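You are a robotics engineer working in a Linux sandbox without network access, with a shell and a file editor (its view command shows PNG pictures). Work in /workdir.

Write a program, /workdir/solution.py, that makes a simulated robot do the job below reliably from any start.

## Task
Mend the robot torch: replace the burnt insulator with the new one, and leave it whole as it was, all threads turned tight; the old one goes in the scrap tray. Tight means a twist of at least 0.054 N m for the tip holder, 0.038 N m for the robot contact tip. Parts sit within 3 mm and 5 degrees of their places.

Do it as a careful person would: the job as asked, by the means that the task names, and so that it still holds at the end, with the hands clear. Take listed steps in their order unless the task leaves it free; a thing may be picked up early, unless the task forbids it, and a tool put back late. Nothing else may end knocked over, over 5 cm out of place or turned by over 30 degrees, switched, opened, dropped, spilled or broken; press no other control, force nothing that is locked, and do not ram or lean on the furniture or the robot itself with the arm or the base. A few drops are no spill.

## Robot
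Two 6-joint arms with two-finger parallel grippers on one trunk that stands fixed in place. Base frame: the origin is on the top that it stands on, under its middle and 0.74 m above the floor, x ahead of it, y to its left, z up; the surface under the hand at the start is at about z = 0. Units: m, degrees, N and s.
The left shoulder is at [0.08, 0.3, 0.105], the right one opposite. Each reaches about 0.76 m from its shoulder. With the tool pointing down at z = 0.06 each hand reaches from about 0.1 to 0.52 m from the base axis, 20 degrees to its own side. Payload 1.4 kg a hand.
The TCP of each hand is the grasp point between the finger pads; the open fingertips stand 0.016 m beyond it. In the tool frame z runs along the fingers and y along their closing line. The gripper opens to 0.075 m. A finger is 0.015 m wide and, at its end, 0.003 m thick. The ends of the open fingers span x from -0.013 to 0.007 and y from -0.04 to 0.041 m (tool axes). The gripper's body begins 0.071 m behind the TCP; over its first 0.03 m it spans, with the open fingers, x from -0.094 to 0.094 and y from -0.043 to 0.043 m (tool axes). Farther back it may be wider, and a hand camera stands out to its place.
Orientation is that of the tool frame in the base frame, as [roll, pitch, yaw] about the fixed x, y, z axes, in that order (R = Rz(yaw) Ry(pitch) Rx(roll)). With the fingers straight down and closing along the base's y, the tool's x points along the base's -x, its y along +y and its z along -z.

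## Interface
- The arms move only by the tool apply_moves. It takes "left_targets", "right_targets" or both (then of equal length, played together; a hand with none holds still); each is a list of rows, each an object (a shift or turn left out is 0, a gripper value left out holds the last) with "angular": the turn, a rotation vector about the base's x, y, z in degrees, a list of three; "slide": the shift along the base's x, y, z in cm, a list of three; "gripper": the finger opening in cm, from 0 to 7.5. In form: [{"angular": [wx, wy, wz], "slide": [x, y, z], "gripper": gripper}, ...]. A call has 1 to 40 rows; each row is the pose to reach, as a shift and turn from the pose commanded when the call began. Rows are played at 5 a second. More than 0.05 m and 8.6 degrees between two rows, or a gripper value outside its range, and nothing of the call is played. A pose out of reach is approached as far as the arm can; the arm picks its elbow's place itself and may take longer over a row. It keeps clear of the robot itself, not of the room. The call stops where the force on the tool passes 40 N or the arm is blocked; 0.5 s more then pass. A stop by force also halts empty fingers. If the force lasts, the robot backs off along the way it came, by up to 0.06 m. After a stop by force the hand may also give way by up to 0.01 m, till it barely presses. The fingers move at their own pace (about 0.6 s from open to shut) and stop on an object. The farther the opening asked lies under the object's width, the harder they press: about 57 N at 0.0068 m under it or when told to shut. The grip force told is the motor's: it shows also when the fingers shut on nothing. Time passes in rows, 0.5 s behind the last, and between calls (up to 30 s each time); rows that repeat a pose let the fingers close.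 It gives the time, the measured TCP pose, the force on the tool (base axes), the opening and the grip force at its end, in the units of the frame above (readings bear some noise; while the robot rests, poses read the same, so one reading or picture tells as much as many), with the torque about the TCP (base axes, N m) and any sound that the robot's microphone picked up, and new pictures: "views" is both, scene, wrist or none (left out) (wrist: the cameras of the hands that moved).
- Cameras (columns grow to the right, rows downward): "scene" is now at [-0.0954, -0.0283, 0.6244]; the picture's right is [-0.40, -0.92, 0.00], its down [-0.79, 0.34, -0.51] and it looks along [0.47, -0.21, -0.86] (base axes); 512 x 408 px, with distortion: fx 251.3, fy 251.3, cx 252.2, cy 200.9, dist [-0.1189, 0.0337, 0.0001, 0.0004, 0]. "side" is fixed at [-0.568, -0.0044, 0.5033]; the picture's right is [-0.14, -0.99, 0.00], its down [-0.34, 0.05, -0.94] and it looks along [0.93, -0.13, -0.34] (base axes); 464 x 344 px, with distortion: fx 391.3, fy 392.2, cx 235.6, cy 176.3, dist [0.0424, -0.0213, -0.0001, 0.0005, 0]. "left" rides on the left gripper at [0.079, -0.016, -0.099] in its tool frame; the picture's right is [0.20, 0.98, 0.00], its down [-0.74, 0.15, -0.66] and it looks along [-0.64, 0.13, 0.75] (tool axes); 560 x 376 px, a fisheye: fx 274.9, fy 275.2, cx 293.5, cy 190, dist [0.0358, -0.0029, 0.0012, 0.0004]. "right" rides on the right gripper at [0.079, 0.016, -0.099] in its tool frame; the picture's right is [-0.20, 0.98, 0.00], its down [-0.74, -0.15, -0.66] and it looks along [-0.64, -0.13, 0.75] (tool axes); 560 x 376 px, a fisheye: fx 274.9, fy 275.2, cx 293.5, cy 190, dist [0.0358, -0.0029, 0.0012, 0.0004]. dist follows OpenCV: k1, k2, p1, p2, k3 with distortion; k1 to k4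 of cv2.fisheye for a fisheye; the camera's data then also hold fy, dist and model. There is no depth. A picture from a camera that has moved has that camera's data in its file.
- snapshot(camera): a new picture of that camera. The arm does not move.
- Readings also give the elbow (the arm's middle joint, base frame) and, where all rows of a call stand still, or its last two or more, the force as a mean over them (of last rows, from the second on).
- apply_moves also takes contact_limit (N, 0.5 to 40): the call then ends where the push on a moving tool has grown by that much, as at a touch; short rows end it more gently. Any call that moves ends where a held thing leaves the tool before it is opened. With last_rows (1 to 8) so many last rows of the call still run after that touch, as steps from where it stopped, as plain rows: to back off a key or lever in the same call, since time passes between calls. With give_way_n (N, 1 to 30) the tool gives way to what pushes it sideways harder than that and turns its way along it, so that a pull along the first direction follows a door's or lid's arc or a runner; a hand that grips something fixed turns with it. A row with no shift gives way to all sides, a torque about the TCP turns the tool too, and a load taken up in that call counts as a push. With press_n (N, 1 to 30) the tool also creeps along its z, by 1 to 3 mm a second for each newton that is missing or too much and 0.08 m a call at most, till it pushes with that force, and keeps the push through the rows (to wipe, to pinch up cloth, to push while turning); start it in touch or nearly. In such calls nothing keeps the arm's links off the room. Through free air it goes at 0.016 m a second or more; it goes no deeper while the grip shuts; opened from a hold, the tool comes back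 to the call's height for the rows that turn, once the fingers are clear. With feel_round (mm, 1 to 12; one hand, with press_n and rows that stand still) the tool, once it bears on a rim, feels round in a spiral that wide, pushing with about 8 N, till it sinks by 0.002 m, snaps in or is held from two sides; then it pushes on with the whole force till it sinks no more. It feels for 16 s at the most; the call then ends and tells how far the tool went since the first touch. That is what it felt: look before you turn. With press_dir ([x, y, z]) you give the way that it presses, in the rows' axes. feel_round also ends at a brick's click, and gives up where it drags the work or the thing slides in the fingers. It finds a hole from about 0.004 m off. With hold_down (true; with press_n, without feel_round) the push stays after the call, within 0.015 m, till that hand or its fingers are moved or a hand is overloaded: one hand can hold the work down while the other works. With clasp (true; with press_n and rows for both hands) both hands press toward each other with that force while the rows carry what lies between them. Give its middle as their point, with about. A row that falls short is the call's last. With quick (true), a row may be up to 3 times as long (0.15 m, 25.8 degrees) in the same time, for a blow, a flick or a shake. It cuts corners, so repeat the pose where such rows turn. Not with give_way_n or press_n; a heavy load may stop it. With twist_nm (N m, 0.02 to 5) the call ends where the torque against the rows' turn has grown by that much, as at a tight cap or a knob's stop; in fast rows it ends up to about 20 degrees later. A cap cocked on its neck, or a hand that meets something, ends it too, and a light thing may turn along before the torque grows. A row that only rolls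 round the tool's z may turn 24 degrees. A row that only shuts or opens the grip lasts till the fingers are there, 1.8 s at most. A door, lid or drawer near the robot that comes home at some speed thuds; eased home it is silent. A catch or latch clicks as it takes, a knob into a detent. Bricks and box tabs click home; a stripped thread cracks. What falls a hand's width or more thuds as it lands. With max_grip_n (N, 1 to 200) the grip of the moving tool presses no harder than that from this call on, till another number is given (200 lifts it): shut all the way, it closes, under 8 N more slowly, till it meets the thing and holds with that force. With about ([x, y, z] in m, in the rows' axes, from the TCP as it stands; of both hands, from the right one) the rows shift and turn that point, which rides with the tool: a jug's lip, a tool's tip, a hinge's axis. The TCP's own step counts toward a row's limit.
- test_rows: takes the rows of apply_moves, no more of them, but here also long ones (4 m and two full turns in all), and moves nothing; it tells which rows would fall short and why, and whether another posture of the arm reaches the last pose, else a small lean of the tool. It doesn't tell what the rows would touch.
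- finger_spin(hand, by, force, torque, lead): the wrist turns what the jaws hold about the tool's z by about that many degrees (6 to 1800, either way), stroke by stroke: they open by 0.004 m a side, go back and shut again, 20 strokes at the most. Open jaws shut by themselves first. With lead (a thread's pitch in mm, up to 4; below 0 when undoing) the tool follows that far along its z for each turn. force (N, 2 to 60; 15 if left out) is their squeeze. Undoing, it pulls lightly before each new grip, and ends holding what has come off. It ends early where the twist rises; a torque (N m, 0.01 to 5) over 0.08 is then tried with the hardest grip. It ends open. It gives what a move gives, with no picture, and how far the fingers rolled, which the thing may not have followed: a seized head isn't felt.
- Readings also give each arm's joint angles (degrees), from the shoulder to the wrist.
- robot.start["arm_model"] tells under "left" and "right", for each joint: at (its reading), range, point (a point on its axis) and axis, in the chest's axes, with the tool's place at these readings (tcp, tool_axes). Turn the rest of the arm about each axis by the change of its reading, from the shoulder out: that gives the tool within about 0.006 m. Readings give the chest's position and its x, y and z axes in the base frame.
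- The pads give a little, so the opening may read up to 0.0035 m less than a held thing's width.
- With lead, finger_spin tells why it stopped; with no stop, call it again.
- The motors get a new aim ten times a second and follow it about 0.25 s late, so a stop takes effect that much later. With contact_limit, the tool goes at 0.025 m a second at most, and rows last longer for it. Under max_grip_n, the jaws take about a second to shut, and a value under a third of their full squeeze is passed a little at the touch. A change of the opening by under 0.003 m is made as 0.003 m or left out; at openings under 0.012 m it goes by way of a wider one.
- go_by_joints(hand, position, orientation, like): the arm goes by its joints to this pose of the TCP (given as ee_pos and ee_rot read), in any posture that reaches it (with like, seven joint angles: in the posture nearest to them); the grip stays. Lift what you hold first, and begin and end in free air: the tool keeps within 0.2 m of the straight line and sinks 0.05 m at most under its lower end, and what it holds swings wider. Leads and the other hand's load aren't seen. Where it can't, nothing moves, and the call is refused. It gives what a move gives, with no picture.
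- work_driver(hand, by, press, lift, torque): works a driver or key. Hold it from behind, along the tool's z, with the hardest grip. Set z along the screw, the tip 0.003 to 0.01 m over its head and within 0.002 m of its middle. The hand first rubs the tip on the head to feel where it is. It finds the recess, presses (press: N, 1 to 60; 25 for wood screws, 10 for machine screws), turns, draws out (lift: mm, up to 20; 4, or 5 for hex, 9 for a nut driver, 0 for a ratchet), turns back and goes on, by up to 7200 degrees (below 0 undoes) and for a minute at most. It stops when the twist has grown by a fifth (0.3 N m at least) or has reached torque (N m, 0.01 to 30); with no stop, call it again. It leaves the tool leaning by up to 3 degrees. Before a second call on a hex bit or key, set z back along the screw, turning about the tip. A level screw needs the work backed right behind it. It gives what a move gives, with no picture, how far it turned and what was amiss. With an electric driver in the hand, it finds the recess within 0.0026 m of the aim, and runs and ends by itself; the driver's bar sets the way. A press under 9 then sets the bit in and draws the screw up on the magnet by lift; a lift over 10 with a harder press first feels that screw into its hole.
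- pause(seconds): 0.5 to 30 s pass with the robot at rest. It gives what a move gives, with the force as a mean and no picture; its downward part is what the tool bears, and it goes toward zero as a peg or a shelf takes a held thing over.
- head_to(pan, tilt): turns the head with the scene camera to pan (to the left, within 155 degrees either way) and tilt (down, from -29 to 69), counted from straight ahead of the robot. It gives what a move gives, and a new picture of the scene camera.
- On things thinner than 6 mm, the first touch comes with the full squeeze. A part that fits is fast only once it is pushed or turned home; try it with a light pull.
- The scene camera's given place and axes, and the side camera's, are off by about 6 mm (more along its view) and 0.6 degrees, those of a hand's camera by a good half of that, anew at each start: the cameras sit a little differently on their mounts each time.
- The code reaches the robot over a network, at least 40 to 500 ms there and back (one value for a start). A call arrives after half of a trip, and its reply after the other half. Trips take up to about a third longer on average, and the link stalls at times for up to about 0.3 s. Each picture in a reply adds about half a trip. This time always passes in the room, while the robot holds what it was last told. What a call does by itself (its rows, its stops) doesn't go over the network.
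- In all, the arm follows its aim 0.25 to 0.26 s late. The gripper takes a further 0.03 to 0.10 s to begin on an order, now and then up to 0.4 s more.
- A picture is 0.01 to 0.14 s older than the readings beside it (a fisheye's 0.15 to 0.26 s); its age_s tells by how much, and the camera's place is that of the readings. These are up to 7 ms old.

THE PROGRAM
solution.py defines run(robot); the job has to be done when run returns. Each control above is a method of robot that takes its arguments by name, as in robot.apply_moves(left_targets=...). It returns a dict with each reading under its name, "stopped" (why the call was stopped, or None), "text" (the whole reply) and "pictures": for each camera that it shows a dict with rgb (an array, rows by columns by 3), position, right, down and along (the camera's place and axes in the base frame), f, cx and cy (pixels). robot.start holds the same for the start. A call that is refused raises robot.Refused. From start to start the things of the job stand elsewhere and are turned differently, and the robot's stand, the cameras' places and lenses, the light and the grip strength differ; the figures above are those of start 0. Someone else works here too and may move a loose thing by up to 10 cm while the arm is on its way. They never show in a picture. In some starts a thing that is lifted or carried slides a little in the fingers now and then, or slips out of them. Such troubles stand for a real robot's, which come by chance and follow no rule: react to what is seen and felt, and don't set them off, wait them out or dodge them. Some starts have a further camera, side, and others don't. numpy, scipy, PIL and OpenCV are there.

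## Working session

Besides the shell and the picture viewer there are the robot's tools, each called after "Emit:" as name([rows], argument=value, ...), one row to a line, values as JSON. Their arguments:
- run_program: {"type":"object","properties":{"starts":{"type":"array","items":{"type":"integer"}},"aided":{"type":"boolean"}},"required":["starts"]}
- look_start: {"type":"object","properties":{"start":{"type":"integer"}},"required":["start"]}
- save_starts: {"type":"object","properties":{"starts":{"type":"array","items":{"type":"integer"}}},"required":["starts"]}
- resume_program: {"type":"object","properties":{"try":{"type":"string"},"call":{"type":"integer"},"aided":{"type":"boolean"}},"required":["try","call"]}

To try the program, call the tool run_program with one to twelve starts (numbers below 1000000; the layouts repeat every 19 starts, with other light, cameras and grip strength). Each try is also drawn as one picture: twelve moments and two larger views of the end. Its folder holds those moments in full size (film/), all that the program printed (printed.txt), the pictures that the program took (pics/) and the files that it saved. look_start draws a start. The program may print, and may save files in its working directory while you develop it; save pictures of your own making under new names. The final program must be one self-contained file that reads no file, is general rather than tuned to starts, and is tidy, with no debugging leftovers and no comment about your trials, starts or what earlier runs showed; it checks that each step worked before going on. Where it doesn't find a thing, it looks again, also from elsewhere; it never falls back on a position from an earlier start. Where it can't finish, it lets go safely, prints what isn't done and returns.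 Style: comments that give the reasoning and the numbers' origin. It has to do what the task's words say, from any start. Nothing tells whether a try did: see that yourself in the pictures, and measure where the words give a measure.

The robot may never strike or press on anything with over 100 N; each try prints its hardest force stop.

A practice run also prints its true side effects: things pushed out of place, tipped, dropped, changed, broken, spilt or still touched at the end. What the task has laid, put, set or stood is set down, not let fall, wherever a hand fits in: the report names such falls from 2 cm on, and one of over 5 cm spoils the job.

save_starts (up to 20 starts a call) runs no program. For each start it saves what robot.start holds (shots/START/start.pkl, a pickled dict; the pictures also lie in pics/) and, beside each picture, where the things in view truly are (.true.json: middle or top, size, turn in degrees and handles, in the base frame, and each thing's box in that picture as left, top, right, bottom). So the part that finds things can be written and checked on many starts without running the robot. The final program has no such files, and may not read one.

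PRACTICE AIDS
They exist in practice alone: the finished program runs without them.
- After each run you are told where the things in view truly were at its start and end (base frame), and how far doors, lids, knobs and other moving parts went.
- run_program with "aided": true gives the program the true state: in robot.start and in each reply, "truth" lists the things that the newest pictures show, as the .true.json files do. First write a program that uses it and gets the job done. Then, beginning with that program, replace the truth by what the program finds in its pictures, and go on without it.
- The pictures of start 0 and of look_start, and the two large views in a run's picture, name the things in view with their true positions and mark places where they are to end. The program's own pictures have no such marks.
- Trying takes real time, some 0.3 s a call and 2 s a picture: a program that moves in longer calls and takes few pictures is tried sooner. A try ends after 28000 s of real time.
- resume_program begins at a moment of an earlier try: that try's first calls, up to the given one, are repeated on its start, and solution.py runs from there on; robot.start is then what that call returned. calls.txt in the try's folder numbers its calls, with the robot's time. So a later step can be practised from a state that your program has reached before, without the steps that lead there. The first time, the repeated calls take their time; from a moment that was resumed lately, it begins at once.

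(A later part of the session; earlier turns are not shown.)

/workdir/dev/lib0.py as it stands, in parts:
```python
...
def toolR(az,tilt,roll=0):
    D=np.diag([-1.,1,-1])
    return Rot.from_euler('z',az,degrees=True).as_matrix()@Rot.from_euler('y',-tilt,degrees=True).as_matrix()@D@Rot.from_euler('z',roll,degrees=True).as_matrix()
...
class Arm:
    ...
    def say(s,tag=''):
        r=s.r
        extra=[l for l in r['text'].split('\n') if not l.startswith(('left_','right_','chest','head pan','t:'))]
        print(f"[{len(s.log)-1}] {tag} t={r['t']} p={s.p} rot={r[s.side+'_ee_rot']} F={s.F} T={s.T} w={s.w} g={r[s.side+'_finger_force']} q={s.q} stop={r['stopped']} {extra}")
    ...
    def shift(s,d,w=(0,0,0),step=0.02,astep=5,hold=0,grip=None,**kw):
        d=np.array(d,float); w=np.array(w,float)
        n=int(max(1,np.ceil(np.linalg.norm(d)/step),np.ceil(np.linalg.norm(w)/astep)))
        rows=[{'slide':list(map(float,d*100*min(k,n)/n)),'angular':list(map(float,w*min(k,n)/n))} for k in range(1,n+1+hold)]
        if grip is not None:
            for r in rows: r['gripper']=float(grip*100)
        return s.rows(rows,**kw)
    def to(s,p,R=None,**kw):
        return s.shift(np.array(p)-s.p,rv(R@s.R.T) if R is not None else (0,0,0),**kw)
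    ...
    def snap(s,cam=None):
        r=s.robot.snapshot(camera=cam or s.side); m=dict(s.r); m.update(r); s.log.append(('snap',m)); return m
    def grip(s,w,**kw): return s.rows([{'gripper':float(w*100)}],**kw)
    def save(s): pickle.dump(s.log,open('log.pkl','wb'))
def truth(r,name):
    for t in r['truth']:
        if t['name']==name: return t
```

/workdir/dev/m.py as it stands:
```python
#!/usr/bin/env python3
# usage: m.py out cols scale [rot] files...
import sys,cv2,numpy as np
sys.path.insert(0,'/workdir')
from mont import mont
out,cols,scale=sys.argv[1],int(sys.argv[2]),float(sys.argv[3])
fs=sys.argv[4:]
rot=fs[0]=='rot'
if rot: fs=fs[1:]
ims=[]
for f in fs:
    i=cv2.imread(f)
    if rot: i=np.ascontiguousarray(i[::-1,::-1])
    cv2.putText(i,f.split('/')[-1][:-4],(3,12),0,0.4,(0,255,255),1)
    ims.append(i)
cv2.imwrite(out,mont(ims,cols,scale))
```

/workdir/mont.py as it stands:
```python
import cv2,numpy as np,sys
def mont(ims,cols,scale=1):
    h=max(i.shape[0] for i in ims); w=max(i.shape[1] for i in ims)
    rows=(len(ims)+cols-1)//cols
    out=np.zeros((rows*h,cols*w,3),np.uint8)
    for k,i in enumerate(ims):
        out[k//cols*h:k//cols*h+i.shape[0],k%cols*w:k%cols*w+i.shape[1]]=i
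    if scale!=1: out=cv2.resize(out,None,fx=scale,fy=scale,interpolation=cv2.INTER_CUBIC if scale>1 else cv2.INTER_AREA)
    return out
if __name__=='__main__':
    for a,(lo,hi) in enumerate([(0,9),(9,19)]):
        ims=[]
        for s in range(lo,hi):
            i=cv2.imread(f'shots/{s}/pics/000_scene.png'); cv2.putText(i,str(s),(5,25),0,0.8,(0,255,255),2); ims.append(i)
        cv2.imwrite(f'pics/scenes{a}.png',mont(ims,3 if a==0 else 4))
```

Emit:
run_program(starts=[0,3], aided=true)

```text
start 0: the program ran to its end; ended at 97 s after 83 calls; force stops 0; side effects: rt nozzle is still touched; picture: runs/004_start0/film.png
truly, at the start (base frame, m): new insulator middle [0.179, -0.199, 0.006], turned -111.0 degrees; robot contact tip middle [0.299, -0.182, 0.123], turned -45.0 degrees; long gas nozzle middle [0.299, -0.182, 0.095], turned -45.0 degrees; scrap top [0.372, -0.351, 0.004], turned -22.0 degrees; scrap tray middle [0.372, -0.351, 0.013], turned -22.0 degrees; magnifying glass middle [0.204, 0.43, 0.009], turned -20.0 degrees; parts block middle [0.179, 0.026, 0.009], turned -72.0 degrees; leaflet middle [0.558, -0.009, 0.133], turned -56.0 degrees
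truly, at the end (base frame, m): new insulator middle [0.179, -0.199, 0.006], turned -111.0 degrees; long gas nozzle middle [0.299, -0.183, 0.095], turned -42.0 degrees; scrap top [0.372, -0.351, 0.004], turned -22.0 degrees; magnifying glass middle [0.204, 0.43, 0.009], turned -20.0 degrees; scrap tray middle [0.372, -0.351, 0.013], turned -22.0 degrees; parts block middle [0.179, 0.026, 0.009], turned -72.0 degrees; leaflet middle [0.558, -0.009, 0.133], turned -56.0 degrees
0.04] w=0.0751 g=0.2 q=[ 26.2  -6.2   0.  119.8  72.9  84.1  -6.2] stop=None ["right joints allow a turn about the tool's z of: [130.0, -120.0]"]
0 1 [-0.2 -0.1  0.1] [-1.2  0.1  0.4]
0 1 [-0.3  0.3  0.4] [-1.1 -0.4 -0.4]
0 1 [0. 0. 0.] [-1.   0.3 -0.1]
0 1 [ 0.9 -0.3  0.1] [-2.1  0.3  0.7]
0 -1 [-0.1  0.   0.1] [-1.8  1.5 -0.4]
0 -1 [0.  0.1 0. ] [-1.3  0.2  1.1]
0 -1 [-0.1  0.1  0.1] [0.6 0.3 0.9]
0 -1 [-0.2  0.2  0.1] [0.8 0.9 1.6]
0 -1 [-0.1  0.1  0. ] [2.7 1.9 1.5]
0 -1 [-0.4  0.7  0.5] [2.4 0.8 1.5]
0 1 [ 0.1 -0.2 -0.1] [2.6 0.6 1.4]
0 1 [ 0.  -0.4 -0.2] [2.1 1.7 2.3]
1 1 [-0.2  0.4  0. ] [0.4 0.9 1.2]
1 1 [-0.3  0.6  0. ] [ 0.9 -0.1  1.3]
1 1 [-0.2  0.3  0. ] [ 1.5 -0.4  1.3]
1 1 [-1.5  0.4  0.3] [-1.2 -1.  -0.6]
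1 -1 [ 0.1 -0.5 -0.1] [0.  0.2 0.6]
1 -1 [0.2 0.1 0.2] [1.2 0.7 1. ]
1 -1 [ 0.2 -0.7  0. ] [0.4 1.7 0.3]
1 -1 [ 0.1 -0.2  0. ] [ 0.   1.7 -0.3]
1 -1 [ 0.2 -0.5  0.2] [1.1 1.2 0.8]
1 -1 [ 0.2 -0.3  0. ] [0.5 1.8 1.3]
1 1 [-0.1  0.1  0. ] [-0.1  0.7  1.1]
1 1 [0.  0.1 0. ] [0.9 0.2 0.6]
2 1 [-0.1  0.   0.1] [1.3 0.3 0.7]
2 1 [-0.2  0.2  0.1] [1.5 0.7 0.6]
2 1 [ 0.  -0.2  0. ] [ 1.3  0.6 -0.4]
2 1 [-0.2 -0.2  0.2] [-0.2  1.6  0.6]
2 -1 [-0.1  0.1 -0.2] [ 1.1  0.3 -0.3]
2 -1 [-0.1  0.   0.1] [ 1.  -0.1 -0.6]
2 -1 [ 0.1 -0.2  0. ] [-0.3 -0.3 -0.1]
2 -1 [ 0.  -0.1 -0.1] [-0.5  0.9  1. ]
2 -1 [ 0.   0.  -0.1] [1.2 0.7 2.9]
2 -1 [-0.1  0.3  0. ] [1.5 1.3 4.1]
2 1 [-0.1  0.1  0. ] [ 1.1 -0.3  2.8]
2 1 [0.  0.  0.1] [1.9 0.1 1.3]
[0.  0.1 0. ] [1.7 0.  1.8]
[-0.1  0.1 -0.1] [1.7 0.8 3. ]
[77]  t=93.1 p=[ 0.2043 -0.2125  0.0933] rot=[172.6, -6.4, -148.0] F=[0.5 0.7 0.8] T=[ 0.03 -0.1   0.03] w=0.05 g=0.6 q=[ 26.1  -6.    0.  119.3  73.8  83.3  -6. ] stop=None ["right joints allow a turn about the tool's z of: [130.0, -120.0]"]
[79]  t=94.2 p=[ 0.2046 -0.2138  0.0932] rot=[173.1, -6.6, -148.2] F=[0.2 2.  1.1] T=[-0.17 -0.07  0.03] w=0.0344 g=33.4 q=[ 26.1  -6.    0.  119.3  73.8  83.8  -5.8] stop=None ["right joints allow a turn about the tool's z of: [130.0, -120.0]"]
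[81]  t=95.6 p=[ 0.2051 -0.2143  0.0931] rot=[173.4, -6.5, -148.0] F=[0.9 1.  1.9] T=[-0.08 -0.38  0.09] w=0.0338 g=54.8 q=[ 26.2  -6.    0.  119.3  73.8  84.1  -5.8] stop=None ["right joints allow a turn about the tool's z of: [130.0, -120.0]"]
[83]  t=96.5 p=[ 0.2053 -0.2149  0.0931] rot=[173.4, -6.5, -148.0] F=[0.9 0.7 1.8] T=[-0.13 -0.26  0.11] w=0.0337 g=53.5 q=[ 26.2  -6.    0.  119.3  73.8  84.1  -5.8] stop=None ["right joints allow a turn about the tool's z of: [130.0, -120.0]"]

start 3: the program ran to its end; ended at 113 s after 83 calls; force stops 1, the hardest at 40 N; side effects: none; picture: runs/004_start3/film.png
truly, at the start (base frame, m): new insulator middle [0.404, 0.118, 0.006], turned 137.0 degrees; robot contact tip middle [0.384, 0.267, 0.123], turned -135.0 degrees; long gas nozzle middle [0.384, 0.267, 0.095], turned -135.0 degrees; scrap top [0.286, -0.013, 0.004], turned -157.0 degrees; scrap tray middle [0.286, -0.013, 0.013], turned -157.0 degrees; parts block middle [0.503, 0.417, 0.009], turned -152.0 degrees; leaflet middle [0.637, 0.081, 0.133], turned -140.0 degrees
truly, at the end (base frame, m): new insulator middle [0.404, 0.118, 0.006], turned 137.0 degrees; robot contact tip middle [0.384, 0.267, 0.123], turned -135.0 degrees; long gas nozzle middle [0.384, 0.268, 0.096], turned -132.0 degrees; scrap top [0.286, -0.013, 0.004], turned -157.0 degrees; parts block middle [0.503, 0.417, 0.009], turned -152.0 degrees; scrap tray middle [0.286, -0.013, 0.013], turned -157.0 degrees; leaflet middle [0.637, 0.081, 0.133], turned -140.0 degrees
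[-0.1  0.3 -1.4]
0 1 [1.3 0.6 1.2] [-2.4 -0.8 -1. ]
0 1 [ 0.9 -0.3  1.1] [-1.1  0.2 -1.1]
0 1 [0.9 0.1 0.7] [-1.7 -0.5 -0.5]
0 -1 [-0.9  0.   0.3] [ 0.  -0.4 -0.9]
0 -1 [0.1 0.  0. ] [-0.5 -1.  -1.1]
0 -1 [0.1 0.  0. ] [ 1.3 -0.5 -0.1]
0 -1 [-0.5  0.   0.3] [ 1.4  0.1 -0.3]
0 -1 [-0.2 -0.1  0.3] [ 0.9 -1.2  0.1]
0 -1 [-0.1  0.1  0.8] [ 1.4 -0.4  1.3]
0 1 [ 0.1  0.1 -0.1] [ 1.7 -0.9  1. ]
0 1 [-0.1  0.   0. ] [0.9 0.  0.8]
1 1 [0.  0.3 0. ] [ 0.  -0.1  0.2]
1 1 [0.  0.1 0. ] [ 0.3 -0.2  0.1]
1 1 [ 0.1  1.1 -0.2] [ 2.1 -0.4  1.1]
1 1 [0.  1.2 0.2] [ 1.  -0.6  0.9]
1 -1 [-0.2 -0.5  0. ] [ 0.9 -0.6 -0.2]
1 -1 [-0.1 -0.3  0. ] [-0.4  0.2  0.3]
1 -1 [0. 0. 0.] [ 0.6 -0.2  0.1]
1 -1 [ 0.2 -0.4  0. ] [1.5 0.8 0.1]
1 -1 [ 0.  -0.2  0. ] [0.5 0.9 0. ]
1 -1 [-0.1 -0.9  0. ] [1.1 1.  0.2]
1 1 [ 0.   0.  -0.1] [0.1 0.2 0.7]
1 1 [-0.1  0.4  0.1] [0.4 0.3 0.4]
2 1 [-0.4  0.1  0.1] [-0.1  0.2 -0.2]
2 1 [-0.7  0.2  0. ] [ 0.5 -0.1 -0.8]
2 1 [-0.8 -0.3  0.9] [-1.3 -0.2 -1.1]
2 1 [-0.5  0.3  0.2] [-0.7  0.3 -0.9]
2 -1 [ 0.2 -0.3  0. ] [-0.8  0.2 -2.1]
2 -1 [0.2 0.3 0. ] [ 0.6  0.1 -0.5]
2 -1 [ 0.1  0.1 -0.1] [0.3 0.6 0.2]
2 -1 [ 0.3  0.1 -0.1] [0.2 0.6 0.5]
2 -1 [ 0.7 -0.1 -0.1] [ 0.6 -0.2  0.6]
2 -1 [ 0.  -0.2 -1.2] [ 1.4 -1.2  0.6]
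2 1 [-0.1 -0.1  0. ] [-0.4  0.  -0.1]
2 1 [-0.1 -0.4  0.1] [0.4 1.  0.4]
[ 0.2 -0.2  0.1] [ 0.6  0.2 -0.5]
[ 0.2 -0.2  0.1] [-0.3 -0.2 -0.5]
[77]  t=107.8 p=[0.309 0.311 0.116] rot=[172.3, 0.2, -176.9] F=[ 0.2 -0.2  0.1] T=[-0.05 -0.02 -0.05] w=0.05 g=0.1 q=[  1.7   4.9   0.  101.9  73.7  97.7   4.8] stop=None ["left joints allow a turn about the tool's z of: [130.0, -120.0]", 'stops so far: 1, the hardest at 40 N']
[79]  t=109.4 p=[0.309  0.3108 0.1161] rot=[172.3, 0.2, -176.9] F=[-0.9 -0.3 -0.7] T=[-0.03  0.   -0.06] w=0.03 g=0.1 q=[  1.7   4.9   0.  101.9  73.7  97.7   4.9] stop=None ["left joints allow a turn about the tool's z of: [130.0, -120.0]", 'stops so far: 1, the hardest at 40 N']
[81]  t=110.9 p=[0.309  0.3107 0.1161] rot=[172.3, 0.2, -177.0] F=[-0.9  0.4  0.1] T=[-0.05 -0.01 -0.04] w=0.0149 g=0.0 q=[  1.8   4.9   0.  101.9  73.8  97.7   4.9] stop=None ["left joints allow a turn about the tool's z of: [130.0, -120.0]", 'stops so far: 1, the hardest at 40 N']
[83]  t=112.5 p=[0.309  0.3109 0.1161] rot=[172.3, 0.2, -176.9] F=[0.2 0.8 0.1] T=[-0.06  0.   -0.03] w=0.0 g=38.8 q=[  1.7   4.9   0.  101.9  73.7  97.7   4.8] stop=None ["left joints allow a turn about the tool's z of: [130.0, -120.0]", 'stops so far: 1, the hardest at 40 N']
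```

```bash
cd /workdir; head -38 runs/004_start0/printed.txt | cut -c1-190; python3 dev/m.py pics/a.png 4 0.9 rot $(ls runs/004_start0/pics/*_right.png | sed -n 2,21p)
```

```text
[1] up t=1.8 p=[ 0.3979 -0.2953  0.2023] rot=[179.9, 24.2, -179.9] F=[ 3.9 -0.7  3.3] T=[-0.01  0.04 -0.02] w=0.0751 g=0.1 q=[ 0.8  3.8  0.  83.6 68.4 90.2  0.6] stop=None ["right joints all
err [ 1.3 -0.9 -0.1] [ 0.2211 -0.4485 -0.0767]
[3]  t=4.4 p=[ 0.3003 -0.1829  0.2199] rot=[180.0, 20.5, -153.8] F=[ 0.6  0.3 -0.2] T=[-0.01 -0.03  0.01] w=0.0751 g=0.1 q=[25.9 -6.5  0.  88.6 77.4 89.9 -0.2] stop=None ["right joints allow
err [1.     0.5624 4.    ] [ 0.5711 -0.9448  0.0585]
[5]  t=6.3 p=[ 0.2462 -0.208   0.224 ] rot=[179.9, 21.1, -153.7] F=[1.7 0.9 1.5] T=[ 0.03 -0.03  0.03] w=0.0751 g=0.1 q=[ 26.4 -18.8   0.   97.   80.8  90.    0. ] stop=None ["right joints a
err [-1.6    -0.4376  2.1   ] [-0.1769  0.1357  0.0062]
[7]  t=8.1 p=[ 0.2436 -0.209   0.1821] rot=[-179.9, 9.8, -153.7] F=[ 0.  -0.1  1.8] T=[ 0.    0.01 -0.01] w=0.0751 g=0.0 q=[ 26.4 -12.5   0.  101.6  81.   90.1   0.1] stop=None ["right joint
err [-4.271  -1.3918 -4.6   ] [-0.2369  1.1764  0.2233]
[9]  t=10.0 p=[ 0.2323 -0.1473  0.1754] rot=[-180.0, 10.8, -168.5] F=[-0.3 -1.4 -1.4] T=[0.02 0.03 0.04] w=0.0751 g=0.1 q=[40.1 -8.3  0.  99.8 79.  95.1 28.1] stop=None ["right joints allow 
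err [1.5043 1.6082 0.1   ] [ 0.0992 -0.7092 -0.5619]
[11]  t=12.5 p=[ 0.2912 -0.2519  0.1801] rot=[-179.6, 12.6, -139.2] F=[-1.9  0.1 -1.4] T=[-0.02  0.   -0.04] w=0.0751 g=0.1 q=[ 12.8  -8.4   0.   98.8  78.3  84.5 -27.4] stop=None ["right jo
err [-1.8 -1.3 -0.7] [0.3949 0.2771 0.6978]
[13]  t=15.8 p=[ 0.2972 -0.1833  0.1793] rot=[171.9, 8.8, 166.3] F=[-2.4 -0.3 -1.3] T=[ 0.04 -0.01  0.05] w=0.0751 g=0.1 q=[19.7 -3.6  0.  95.3 76.6 88.1 33. ] stop=None ["right joints allow
err [3.5 1.3 0.3] [ 0.5491  0.1698 -0.8392]
[15]  t=20.1 p=[ 0.3025 -0.1807  0.1803] rot=[-172.6, 9.6, -114.0] F=[1.8 0.3 1.1] T=[ 0.01  0.04 -0.01] w=0.0751 g=0.1 q=[ 31.9  -2.6   0.   94.   76.5  90.8 -33.6] stop=None ["right joints
err [ 0.7 -0.7  0.7] [-0.7562  0.4624  1.1055]
[17]  t=26.0 p=[ 0.2997 -0.1827  0.1807] rot=[169.0, 2.4, 127.2] F=[0.4 0.7 0.2] T=[-0.03  0.03  0.04] w=0.0751 g=0.1 q=[16.2 -7.6  0.  99.6 76.9 88.3 68.9] stop=None ["right joints allow a 
err [-0.5  1.8  0.8] [ 0.2174  0.8125 -1.2621]
[19]  t=33.5 p=[ 0.2985 -0.1802  0.1808] rot=[-168.9, 2.5, -74.8] F=[ 1.7  0.8 -0.2] T=[ 0.01  0.04 -0.02] w=0.0751 g=0.1 q=[ 36.6  -7.6   0.   99.6  76.8  91.7 -68.5] stop=None ["right join
err [ 2.3    -0.3376 -0.9   ] [-0.622  -0.3154  1.1623]
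[21]  t=37.9 p=[ 0.2475 -0.2089  0.1691] rot=[-179.3, 5.0, -152.5] F=[0.9 1.5 0.3] T=[-0.03 -0.01  0.02] w=0.0751 g=0.1 q=[ 26.6  -8.    0.  101.3  81.7  90.6  -1. ] stop=None ["right joints
err [-2.7333 -1.5106  4.    ] [ 0.0882 -0.4028  0.223 ]
[23]  t=39.6 p=[ 0.2335 -0.2145  0.134 ] rot=[-179.9, 0.4, -153.5] F=[ 0.2 -0.3  1. ] T=[-0.03  0.04  0.04] w=0.0751 g=0.0 q=[ 26.4  -7.9   0.  109.9  77.6  90.1  -0.2] stop=None ["right joi
err [ 0.1667 -0.0106 -0.5   ] [-0.0441  0.0897 -0.1767]
[25]  t=41.1 p=[ 0.2364 -0.213   0.0995] rot=[-180.0, -0.1, -153.9] F=[-0.1 -0.4  0.8] T=[-0.04  0.01  0.02] w=0.0751 g=0.0 q=[ 26.2  -6.5   0.  116.5  70.   90.    0.1] stop=None ["right jo
err [-0.6333  0.2894 -1.9   ] [-0.143   1.154  -0.4434]
[27]  t=43.2 p=[ 0.2356 -0.2127  0.0981] rot=[179.6, 18.9, -154.3] F=[0.7 1.3 0.9] T=[ 0.01 -0.01 -0.05] w=0.0751 g=0.1 q=[ 26.1 -25.2   0.  129.9  56.4  89.7   0.4] stop=None ["right joints
err [-0.9667 -0.0647 -0.4   ] [ 0.1219 -0.0514 -0.0266]
[29]  t=44.9 p=[ 0.2532 -0.2042  0.1196] rot=[179.9, 30.1, -153.8] F=[1.1 0.1 1. ] T=[-0.04  0.    0.02] w=0.0751 g=0.2 q=[ 26.3 -31.6   0.  130.9  50.6  89.9   0. ] stop=None ["right joints
err [4.4667 3.3894 6.4   ] [ 1.8128 -2.7852  0.1041]
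[31]  t=47.0 p=[ 0.2407 -0.2096  0.0664] rot=[179.6, 13.3, -153.7] F=[-3.6 -2.   4.3] T=[ 0.3  -0.49  0.01] w=0.0751 g=0.0 q=[ 26.3 -17.3   0.  131.7  52.3  89.6  -0.1] stop=None ["right joi
err [-7.1333 19.2894 17.    ] [6.9235 0.8348 4.6573]
[33]  t=49.6 p=[ 0.2291 -0.1937  0.077 ] rot=[173.1, -1.0, -179.0] F=[-10.7   6.5  16.9] T=[-0.44 -1.9   0.5 ] w=0.0751 g=0.1 q=[ 22.   -7.8   0.  123.3  63.   83.2  21.1] stop=None ["right 
err [ 39.5667 -19.3106  13.8   ] [ -2.2555 -15.5819  -9.0577]
[35]  t=53.1 p=[ 0.2758 -0.2323  0.0738] rot=[-166.3, 7.8, -131.9] F=[-1.3 -9.7 28.6] T=[ 2.53 -0.49 -0.04] w=0.0738 g=0.1 q=[ 28.7 -11.6   0.  127.1  52.6 100.4 -19.6] stop=None ["right joi
err [-29.9333  -1.4106 -39.    ] [2.862  8.372  5.7714]
[37]  t=55.4 p=[ 0.2063 -0.2144  0.091 ] rot=[173.4, -5.9, -147.6] F=[-1.   0.3  0. ] T=[ 0.03 -0.11  0.04] w=0.0751 g=0.2 q=[ 26.2  -6.2   0.  119.8  72.9  84.1  -6.2] stop=None ["right joi
0 1 [-0.2 -0.1  0.1] [-1.2  0.1  0.4]
```

View /workdir/pics/a.png

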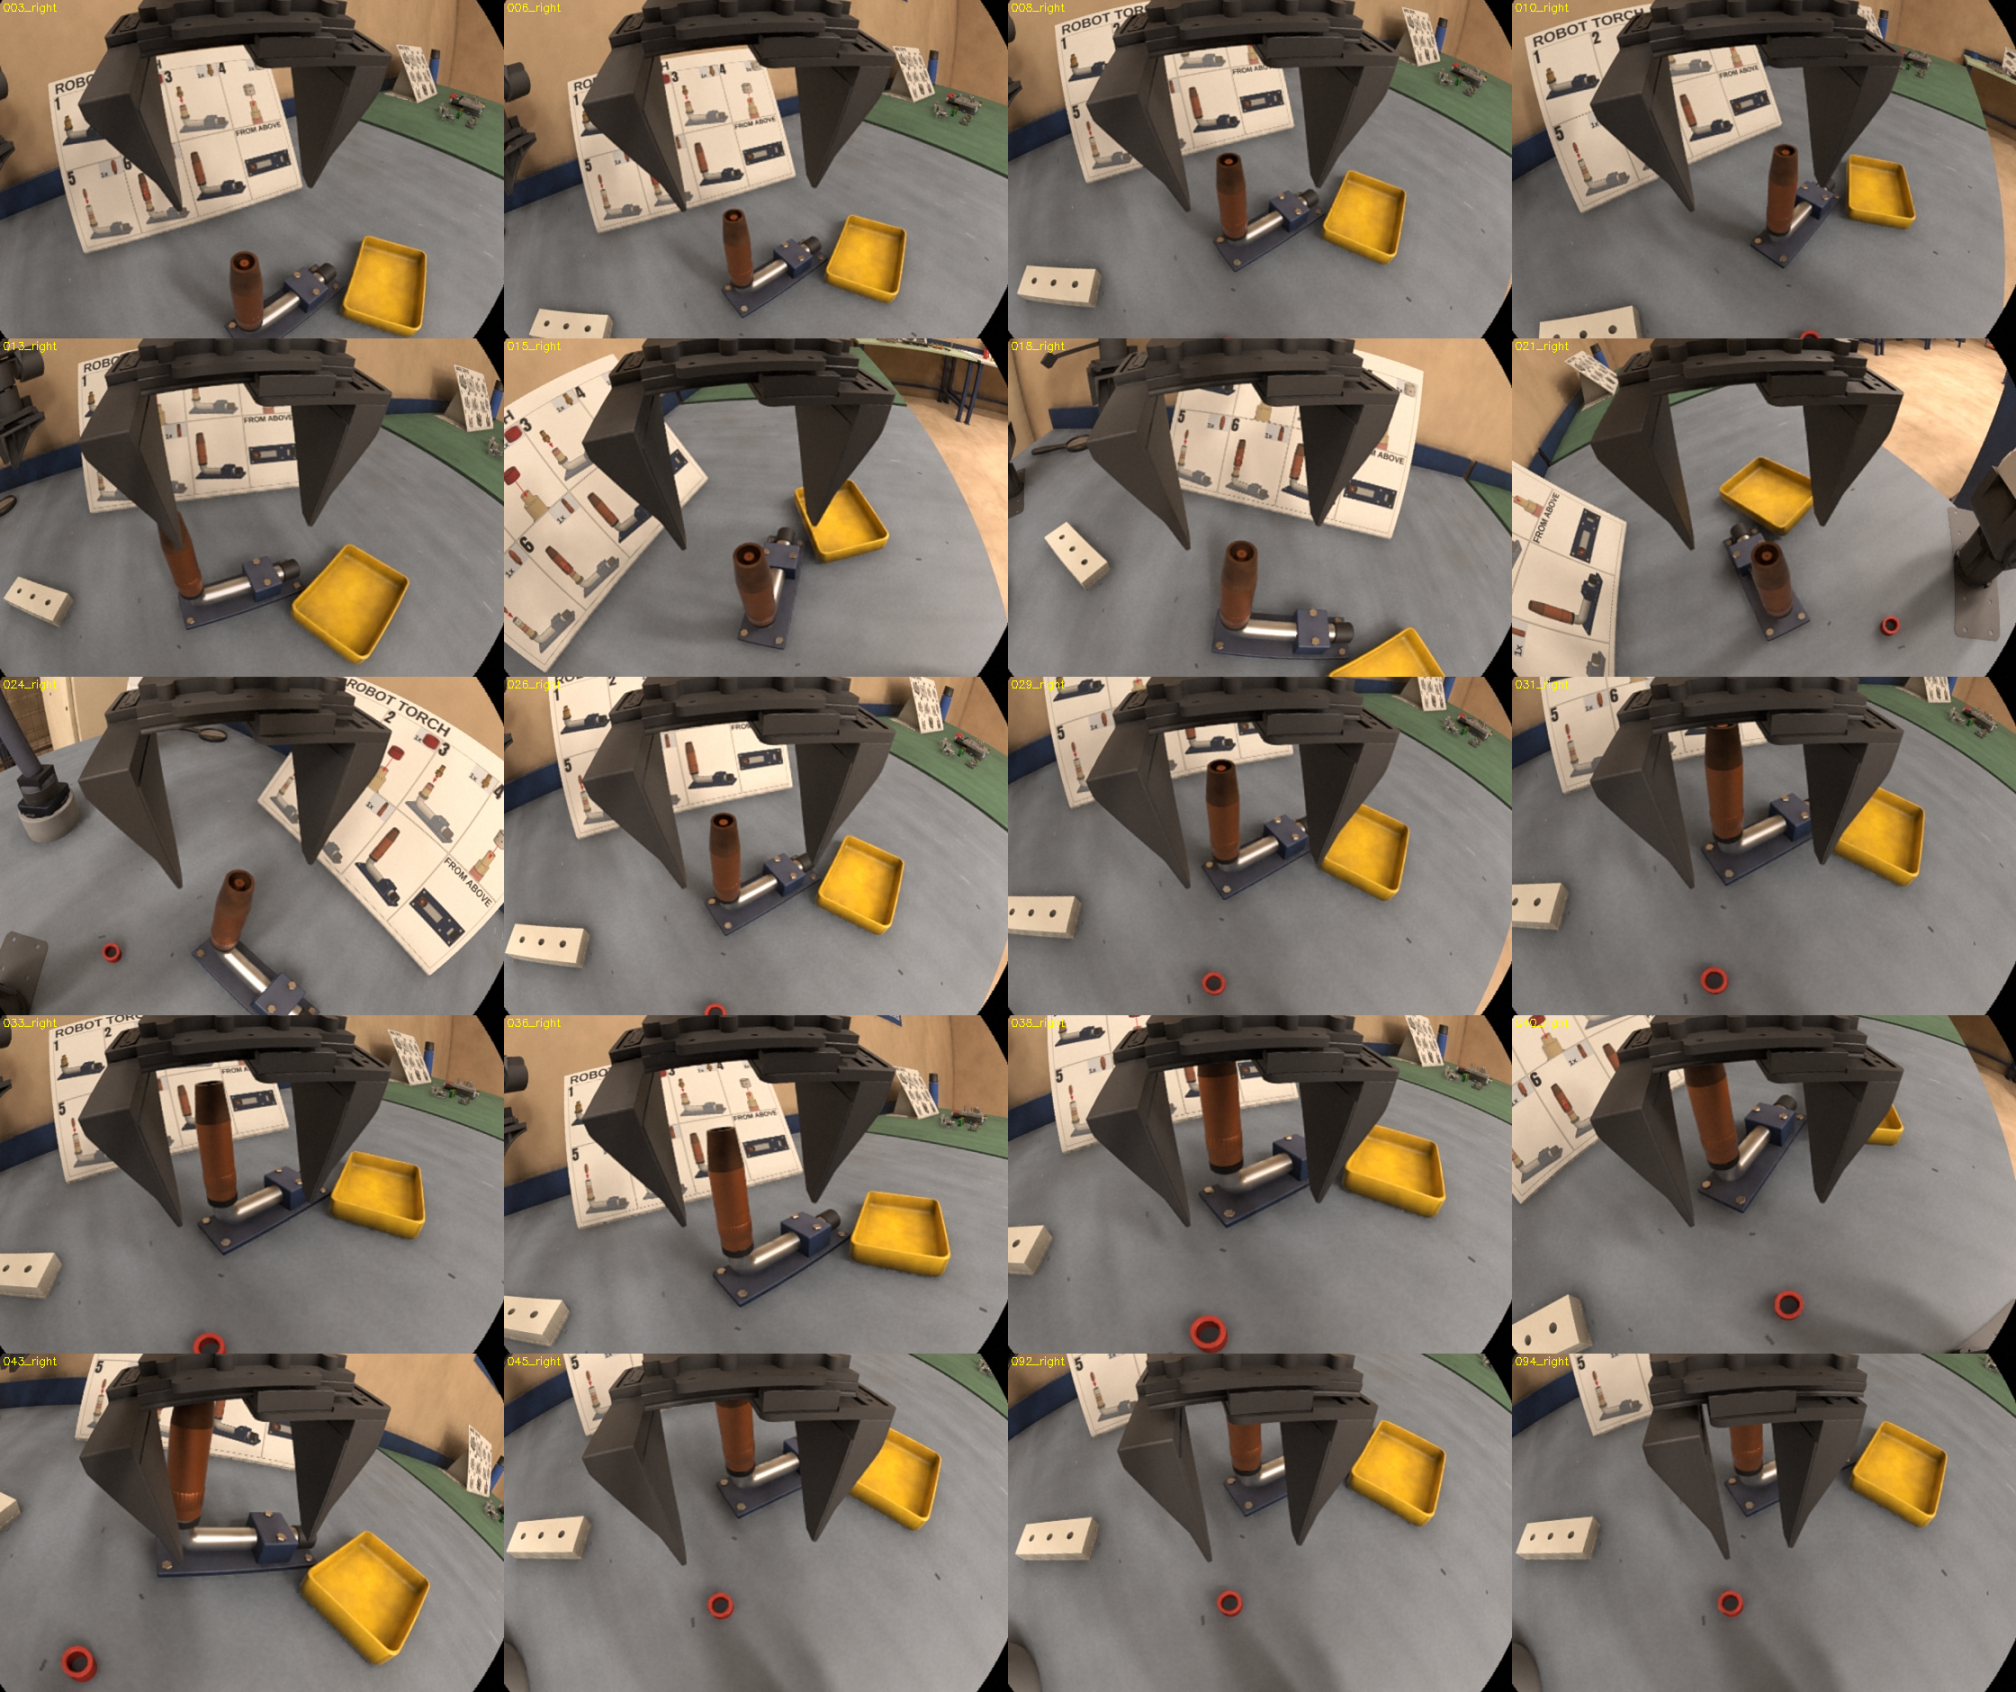

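```bash
cd /workdir; cat > dev/cam.py <<'E'
import numpy as np, cv2
from scipy.spatial.transform import Rotation as Rot
def camR(p): 
    return Rot.from_matrix(np.array([p['right'],p['down'],p['along']]).T).as_matrix()
def proj_c(p,X):
    X=np.asarray(X,float)
    if p['model']=='fisheye':
        r=np.hypot(X[...,0],X[...,1])+1e-12; th=np.arctan2(r,X[...,2]); k=p['dist']; t2=th*th
        d=th*(1+t2*(k[0]+t2*(k[1]+t2*(k[2]+t2*k[3]))))/r
        return np.stack([p['cx']+p['f']*X[...,0]*d,p['cy']+p['fy']*X[...,1]*d],-1)
    x=X[...,0]/X[...,2]; y=X[...,1]/X[...,2]; k1,k2,p1,p2,k3=p['dist']; r2=x*x+y*y; d=1+r2*(k1+r2*(k2+r2*k3))
    return np.stack([p['cx']+p['f']*(x*d+2*p1*x*y+p2*(r2+2*x*x)),p['cy']+p['fy']*(y*d+p1*(r2+2*y*y)+2*p2*x*y)],-1)
def ray_c(p,uv):
    uv=np.asarray(uv,float); x=(uv[...,0]-p['cx'])/p['f']; y=(uv[...,1]-p['cy'])/p['fy']
    if p['model']=='fisheye':
        rd=np.hypot(x,y)+1e-12; th=rd.copy(); k=p['dist']
        for _ in range(10):
            t2=th*th; th=rd/(1+t2*(k[0]+t2*(k[1]+t2*(k[2]+t2*k[3]))))
        s=np.sin(th)/rd
        return np.stack([x*s,y*s,np.cos(th)],-1)
    k1,k2,p1,p2,k3=p['dist']; a,b=x.copy(),y.copy()
    for _ in range(20):
        r2=a*a+b*b; d=1+r2*(k1+r2*(k2+r2*k3))
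        a,b=(x-2*p1*a*b-p2*(r2+2*a*a))/d,(y-p1*(r2+2*b*b)-2*p2*a*b)/d
    v=np.stack([a,b,np.ones_like(a)],-1); return v/np.linalg.norm(v,axis=-1,keepdims=True)
def proj(p,X): return proj_c(p,(np.asarray(X)-p['position'])@camR(p))
E
cat > dev/t1.py <<'E'
import sys; sys.path.insert(0,'dev'); sys.path.insert(0,'.')
from cam import *; import pickle; from mont import mont
for run,side,c in [('runs/004_start0','right',[0.299,-0.182]),('runs/004_start3','left',[0.384,0.267])]:
    log=pickle.load(open(run+'/log.pkl','rb'))
    ims=[]
    for tag,r in log:
        if tag=='snap' and len(ims)<12:
            p=r['pictures'][side]; im=p['rgb'][...,::-1].copy()
            for z in [0.142,0.048,0]:
                u=proj(p,[*c,z]); cv2.circle(im,tuple(np.round(u).astype(int)),3,(0,255,0),-1)
            ims.append(im[::-1,::-1].copy())
    cv2.imwrite(f'pics/a_{side}.png',mont(ims,4,0.9))
E
python3 dev/t1.py
```

```text
(no output)
```

View /workdir/pics/a_left.png

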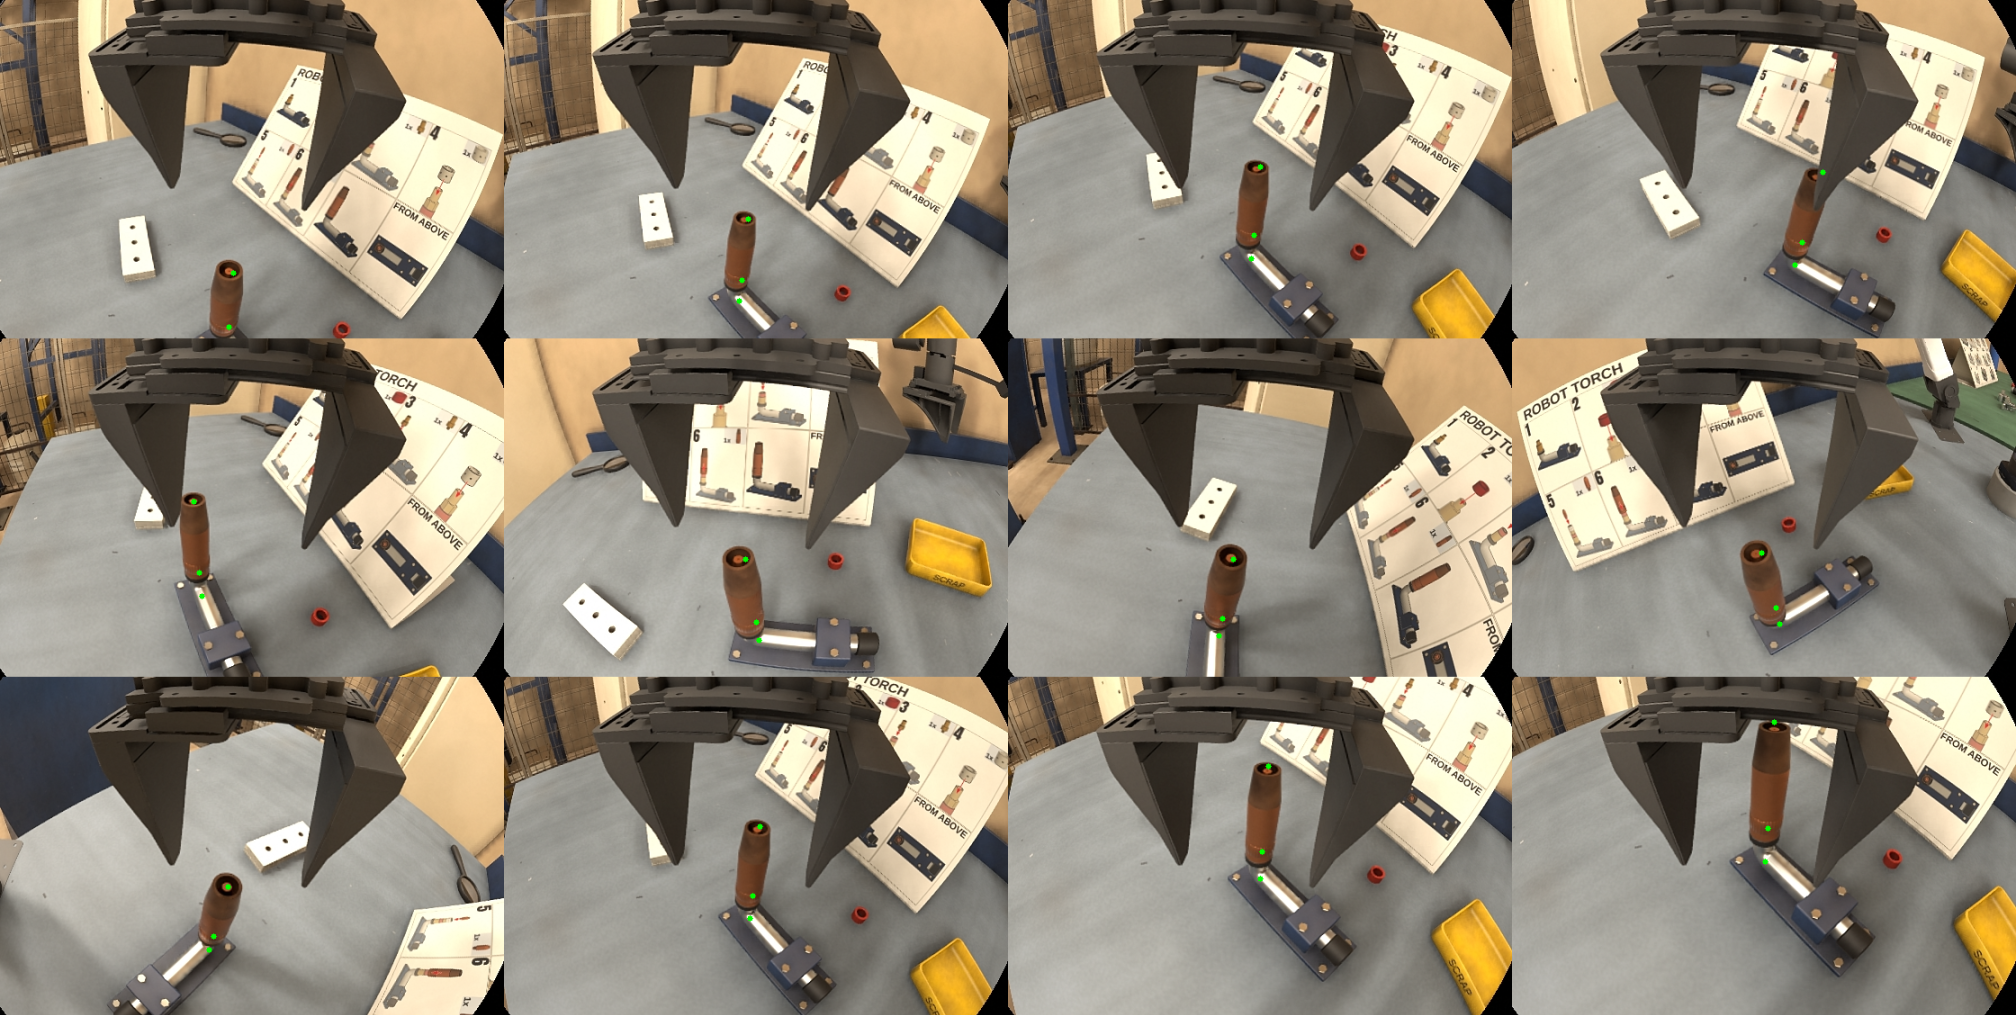

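```bash
cd /workdir; ls runs/004_start0/film; python3 -c "
import cv2
print(cv2.imread('runs/004_start0/film.png').shape)
import glob
print([cv2.imread(f).shape for f in sorted(glob.glob('runs/004_start0/film/*'))])"
```

```text
00_0s.png
01_6s.png
02_20s.png
03_26s.png
04_40s.png
05_45s.png
06_59s.png
07_64s.png
08_75s.png
09_81s.png
10_92s.png
11_97s.png
(1000, 1280, 3)
[(400, 640, 3), (400, 640, 3), (400, 640, 3), (400, 640, 3), (400, 640, 3), (400, 640, 3), (400, 640, 3), (400, 640, 3), (400, 640, 3), (400, 640, 3), (400, 640, 3), (400, 640, 3)]
```

View /workdir/runs/004_start0/film.png

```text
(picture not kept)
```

```bash
cd /workdir; cat > dev/e2.py <<'E'
def run(robot):
    c=np.array(truth(robot.start,'long gas nozzle')['centre'])
    side='left' if c[1]>0 else 'right'
    A=Arm(robot,side)
    base=np.array([0.06,0.3 if side=='left' else -0.3,0])
    d=c-base; az=np.degrees(np.arctan2(d[1],d[0])); u=np.array([np.cos(np.radians(az)),np.sin(np.radians(az)),0]); v=np.array([-u[1],u[0],0])
    c[2]=0; Z=np.array([0,0,1.])
    def tr(r):
        for t in r['truth']:
            if t['name'] not in ('leaflet','scrap','scrap tray','magnifying glass','parts block','new insulator'): print('    ',t)
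    A.to(A.p+[0,0,0.08],toolR(0,25)); A.say('up')
    R=toolR(az,20)
    A.to(c+.2*Z,R); A.to(c+.2*Z,R); A.grip(0.05); A.snap()
    A.to(c+.11*Z,R); A.to(c+.11*Z,R); A.say(); tr(A.snap())
    A.grip(0,max_grip_n=40); A.say('grip'); tr(A.snap())
    for k in range(8):
        A.shift([0,0,0.005]); A.say('pull')
    tr(A.snap())
    A.shift([0,0,0.03],step=0.005); A.say('pull'); tr(A.snap())
    A.shift([0,0,0.05],step=0.005); A.say('pull'); tr(A.snap())
    s=np.array([0.34,-0.08,0])
    A.to(s+A.p[2]*Z); A.say(); tr(A.snap())
    A.to(s+0.08*Z); A.say(); tr(A.snap())
    A.shift([0,0,-0.03],contact_limit=5); A.say('down'); tr(A.snap())
    A.grip(0.06); A.say(); tr(A.snap())
    A.shift([0,0,0.13]); tr(A.snap())
    for (a,b,z,daz,tilt,roll) in [(0,0,.19,0,15,0),(0,0,.16,0,5,0),(-0.02,0,.12,0,5,0),(-0.01,0,.11,0,30,0),(0,0,.09,0,30,0)]:
        p=c+a*u+b*v+z*Z; R=toolR(az+daz,tilt,roll)
        A.to(p,R,hold=2); A.say(); tr(A.snap())
    A.shift([0,0,0.08])
    A.save()
E
cat dev/lib0.py dev/e2.py > solution.py
```

```text
(no output)
```

Emit:
run_program(starts=[0], aided=true)

```text
start 0: the program ran to its end; ended at 42 s after 44 calls; force stops 0; side effects: none; picture: runs/005_start0/film.png
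truly, at the start (base frame, m): new insulator middle [0.179, -0.199, 0.006], turned -111.0 degrees; robot contact tip middle [0.299, -0.182, 0.123], turned -45.0 degrees; long gas nozzle middle [0.299, -0.182, 0.095], turned -45.0 degrees; scrap top [0.372, -0.351, 0.004], turned -22.0 degrees; scrap tray middle [0.372, -0.351, 0.013], turned -22.0 degrees; magnifying glass middle [0.204, 0.43, 0.009], turned -20.0 degrees; parts block middle [0.179, 0.026, 0.009], turned -72.0 degrees; leaflet middle [0.558, -0.009, 0.133], turned -56.0 degrees
truly, at the end (base frame, m): new insulator middle [0.179, -0.199, 0.006], turned -111.0 degrees; gas diffuser middle [0.299, -0.182, 0.103], turned -45.0 degrees; tip holder middle [0.299, -0.182, 0.093], turned -45.0 degrees; robot contact tip middle [0.299, -0.182, 0.123], turned -45.0 degrees; long gas nozzle middle [0.347, -0.083, 0.047], turned -52.0 degrees; burnt insulator middle [0.299, -0.182, 0.076], turned -45.0 degrees; scrap top [0.372, -0.351, 0.004], turned -22.0 degrees; magnifying glass middle [0.204, 0.43, 0.009], turned -20.0 degrees; scrap tray middle [0.372, -0.351, 0.013], turned -22.0 degrees; parts block middle [0.179, 0.026, 0.009], turned -72.0 degrees; leaflet middle [0.558, -0.009, 0.133], turned -56.0 degrees
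aw': -45.0, 'tilt': 0, 'foot_top_z': [0.073, 0.113]}
     {'name': 'robot contact tip', 'centre': [0.299, -0.182, 0.123], 'size': [0.012, 0.012, 0.035], 'yaw': -45.0, 'tilt': 0, 'foot_top_z': [0.105, 0.14]}
     {'name': 'long gas nozzle', 'centre': [0.347, -0.083, 0.047], 'size': [0.027, 0.027, 0.094], 'yaw': -52.0, 'tilt': 0, 'foot_top_z': [0.0, 0.094]}
     {'name': 'burnt insulator', 'centre': [0.299, -0.182, 0.076], 'size': [0.02, 0.02, 0.012], 'yaw': -45.0, 'tilt': 0, 'foot_top_z': [0.07, 0.082]}
[40]  t=39.0 p=[ 0.2908 -0.1874  0.1094] rot=[-179.8, 29.7, -153.7] F=[1.5 1.2 1. ] T=[-0.03  0.01 -0.05] w=0.0601 g=0.2 q=[ 26.1 -21.4   0.  127.7  44.   90.1  -0.2] stop=None ["right joints allow a turn about the tool's z of: [130.0, -120.0]"]
     {'name': 'gas diffuser', 'centre': [0.299, -0.182, 0.103], 'size': [0.02, 0.02, 0.018], 'yaw': -45.0, 'tilt': 0, 'foot_top_z': [0.094, 0.112]}
     {'name': 'tip holder', 'centre': [0.299, -0.182, 0.093], 'size': [0.017, 0.019, 0.04], 'yaw': -45.0, 'tilt': 0, 'foot_top_z': [0.073, 0.113]}
     {'name': 'robot contact tip', 'centre': [0.299, -0.182, 0.123], 'size': [0.012, 0.012, 0.035], 'yaw': -45.0, 'tilt': 0, 'foot_top_z': [0.105, 0.14]}
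     {'name': 'long gas nozzle', 'centre': [0.347, -0.083, 0.047], 'size': [0.027, 0.027, 0.094], 'yaw': -52.0, 'tilt': 0, 'foot_top_z': [0.0, 0.094]}
     {'name': 'burnt insulator', 'centre': [0.299, -0.182, 0.076], 'size': [0.02, 0.02, 0.012], 'yaw': -45.0, 'tilt': 0, 'foot_top_z': [0.07, 0.082]}
[42]  t=40.5 p=[ 0.2992 -0.1821  0.0937] rot=[-180.0, 31.0, -153.7] F=[0.1 0.  1.5] T=[-0.01  0.02 -0.04] w=0.0601 g=0.0 q=[ 26.2 -19.9   0.  130.7  38.2  90.   -0.1] stop=None ["right joints allow a turn about the tool's z of: [120.0, -120.0]"]
     {'name': 'gas diffuser', 'centre': [0.299, -0.182, 0.103], 'size': [0.02, 0.02, 0.018], 'yaw': -45.0, 'tilt': 0, 'foot_top_z': [0.094, 0.112]}
     {'name': 'tip holder', 'centre': [0.299, -0.182, 0.093], 'size': [0.017, 0.019, 0.04], 'yaw': -45.0, 'tilt': 0, 'foot_top_z': [0.073, 0.113]}
     {'name': 'robot contact tip', 'centre': [0.299, -0.182, 0.123], 'size': [0.012, 0.012, 0.035], 'yaw': -45.0, 'tilt': 0, 'foot_top_z': [0.105, 0.14]}
     {'name': 'long gas nozzle', 'centre': [0.347, -0.083, 0.047], 'size': [0.027, 0.027, 0.094], 'yaw': -52.0, 'tilt': 0, 'foot_top_z': [0.0, 0.094]}
     {'name': 'burnt insulator', 'centre': [0.299, -0.182, 0.076], 'size': [0.02, 0.02, 0.012], 'yaw': -45.0, 'tilt': 0, 'foot_top_z': [0.07, 0.082]}
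```

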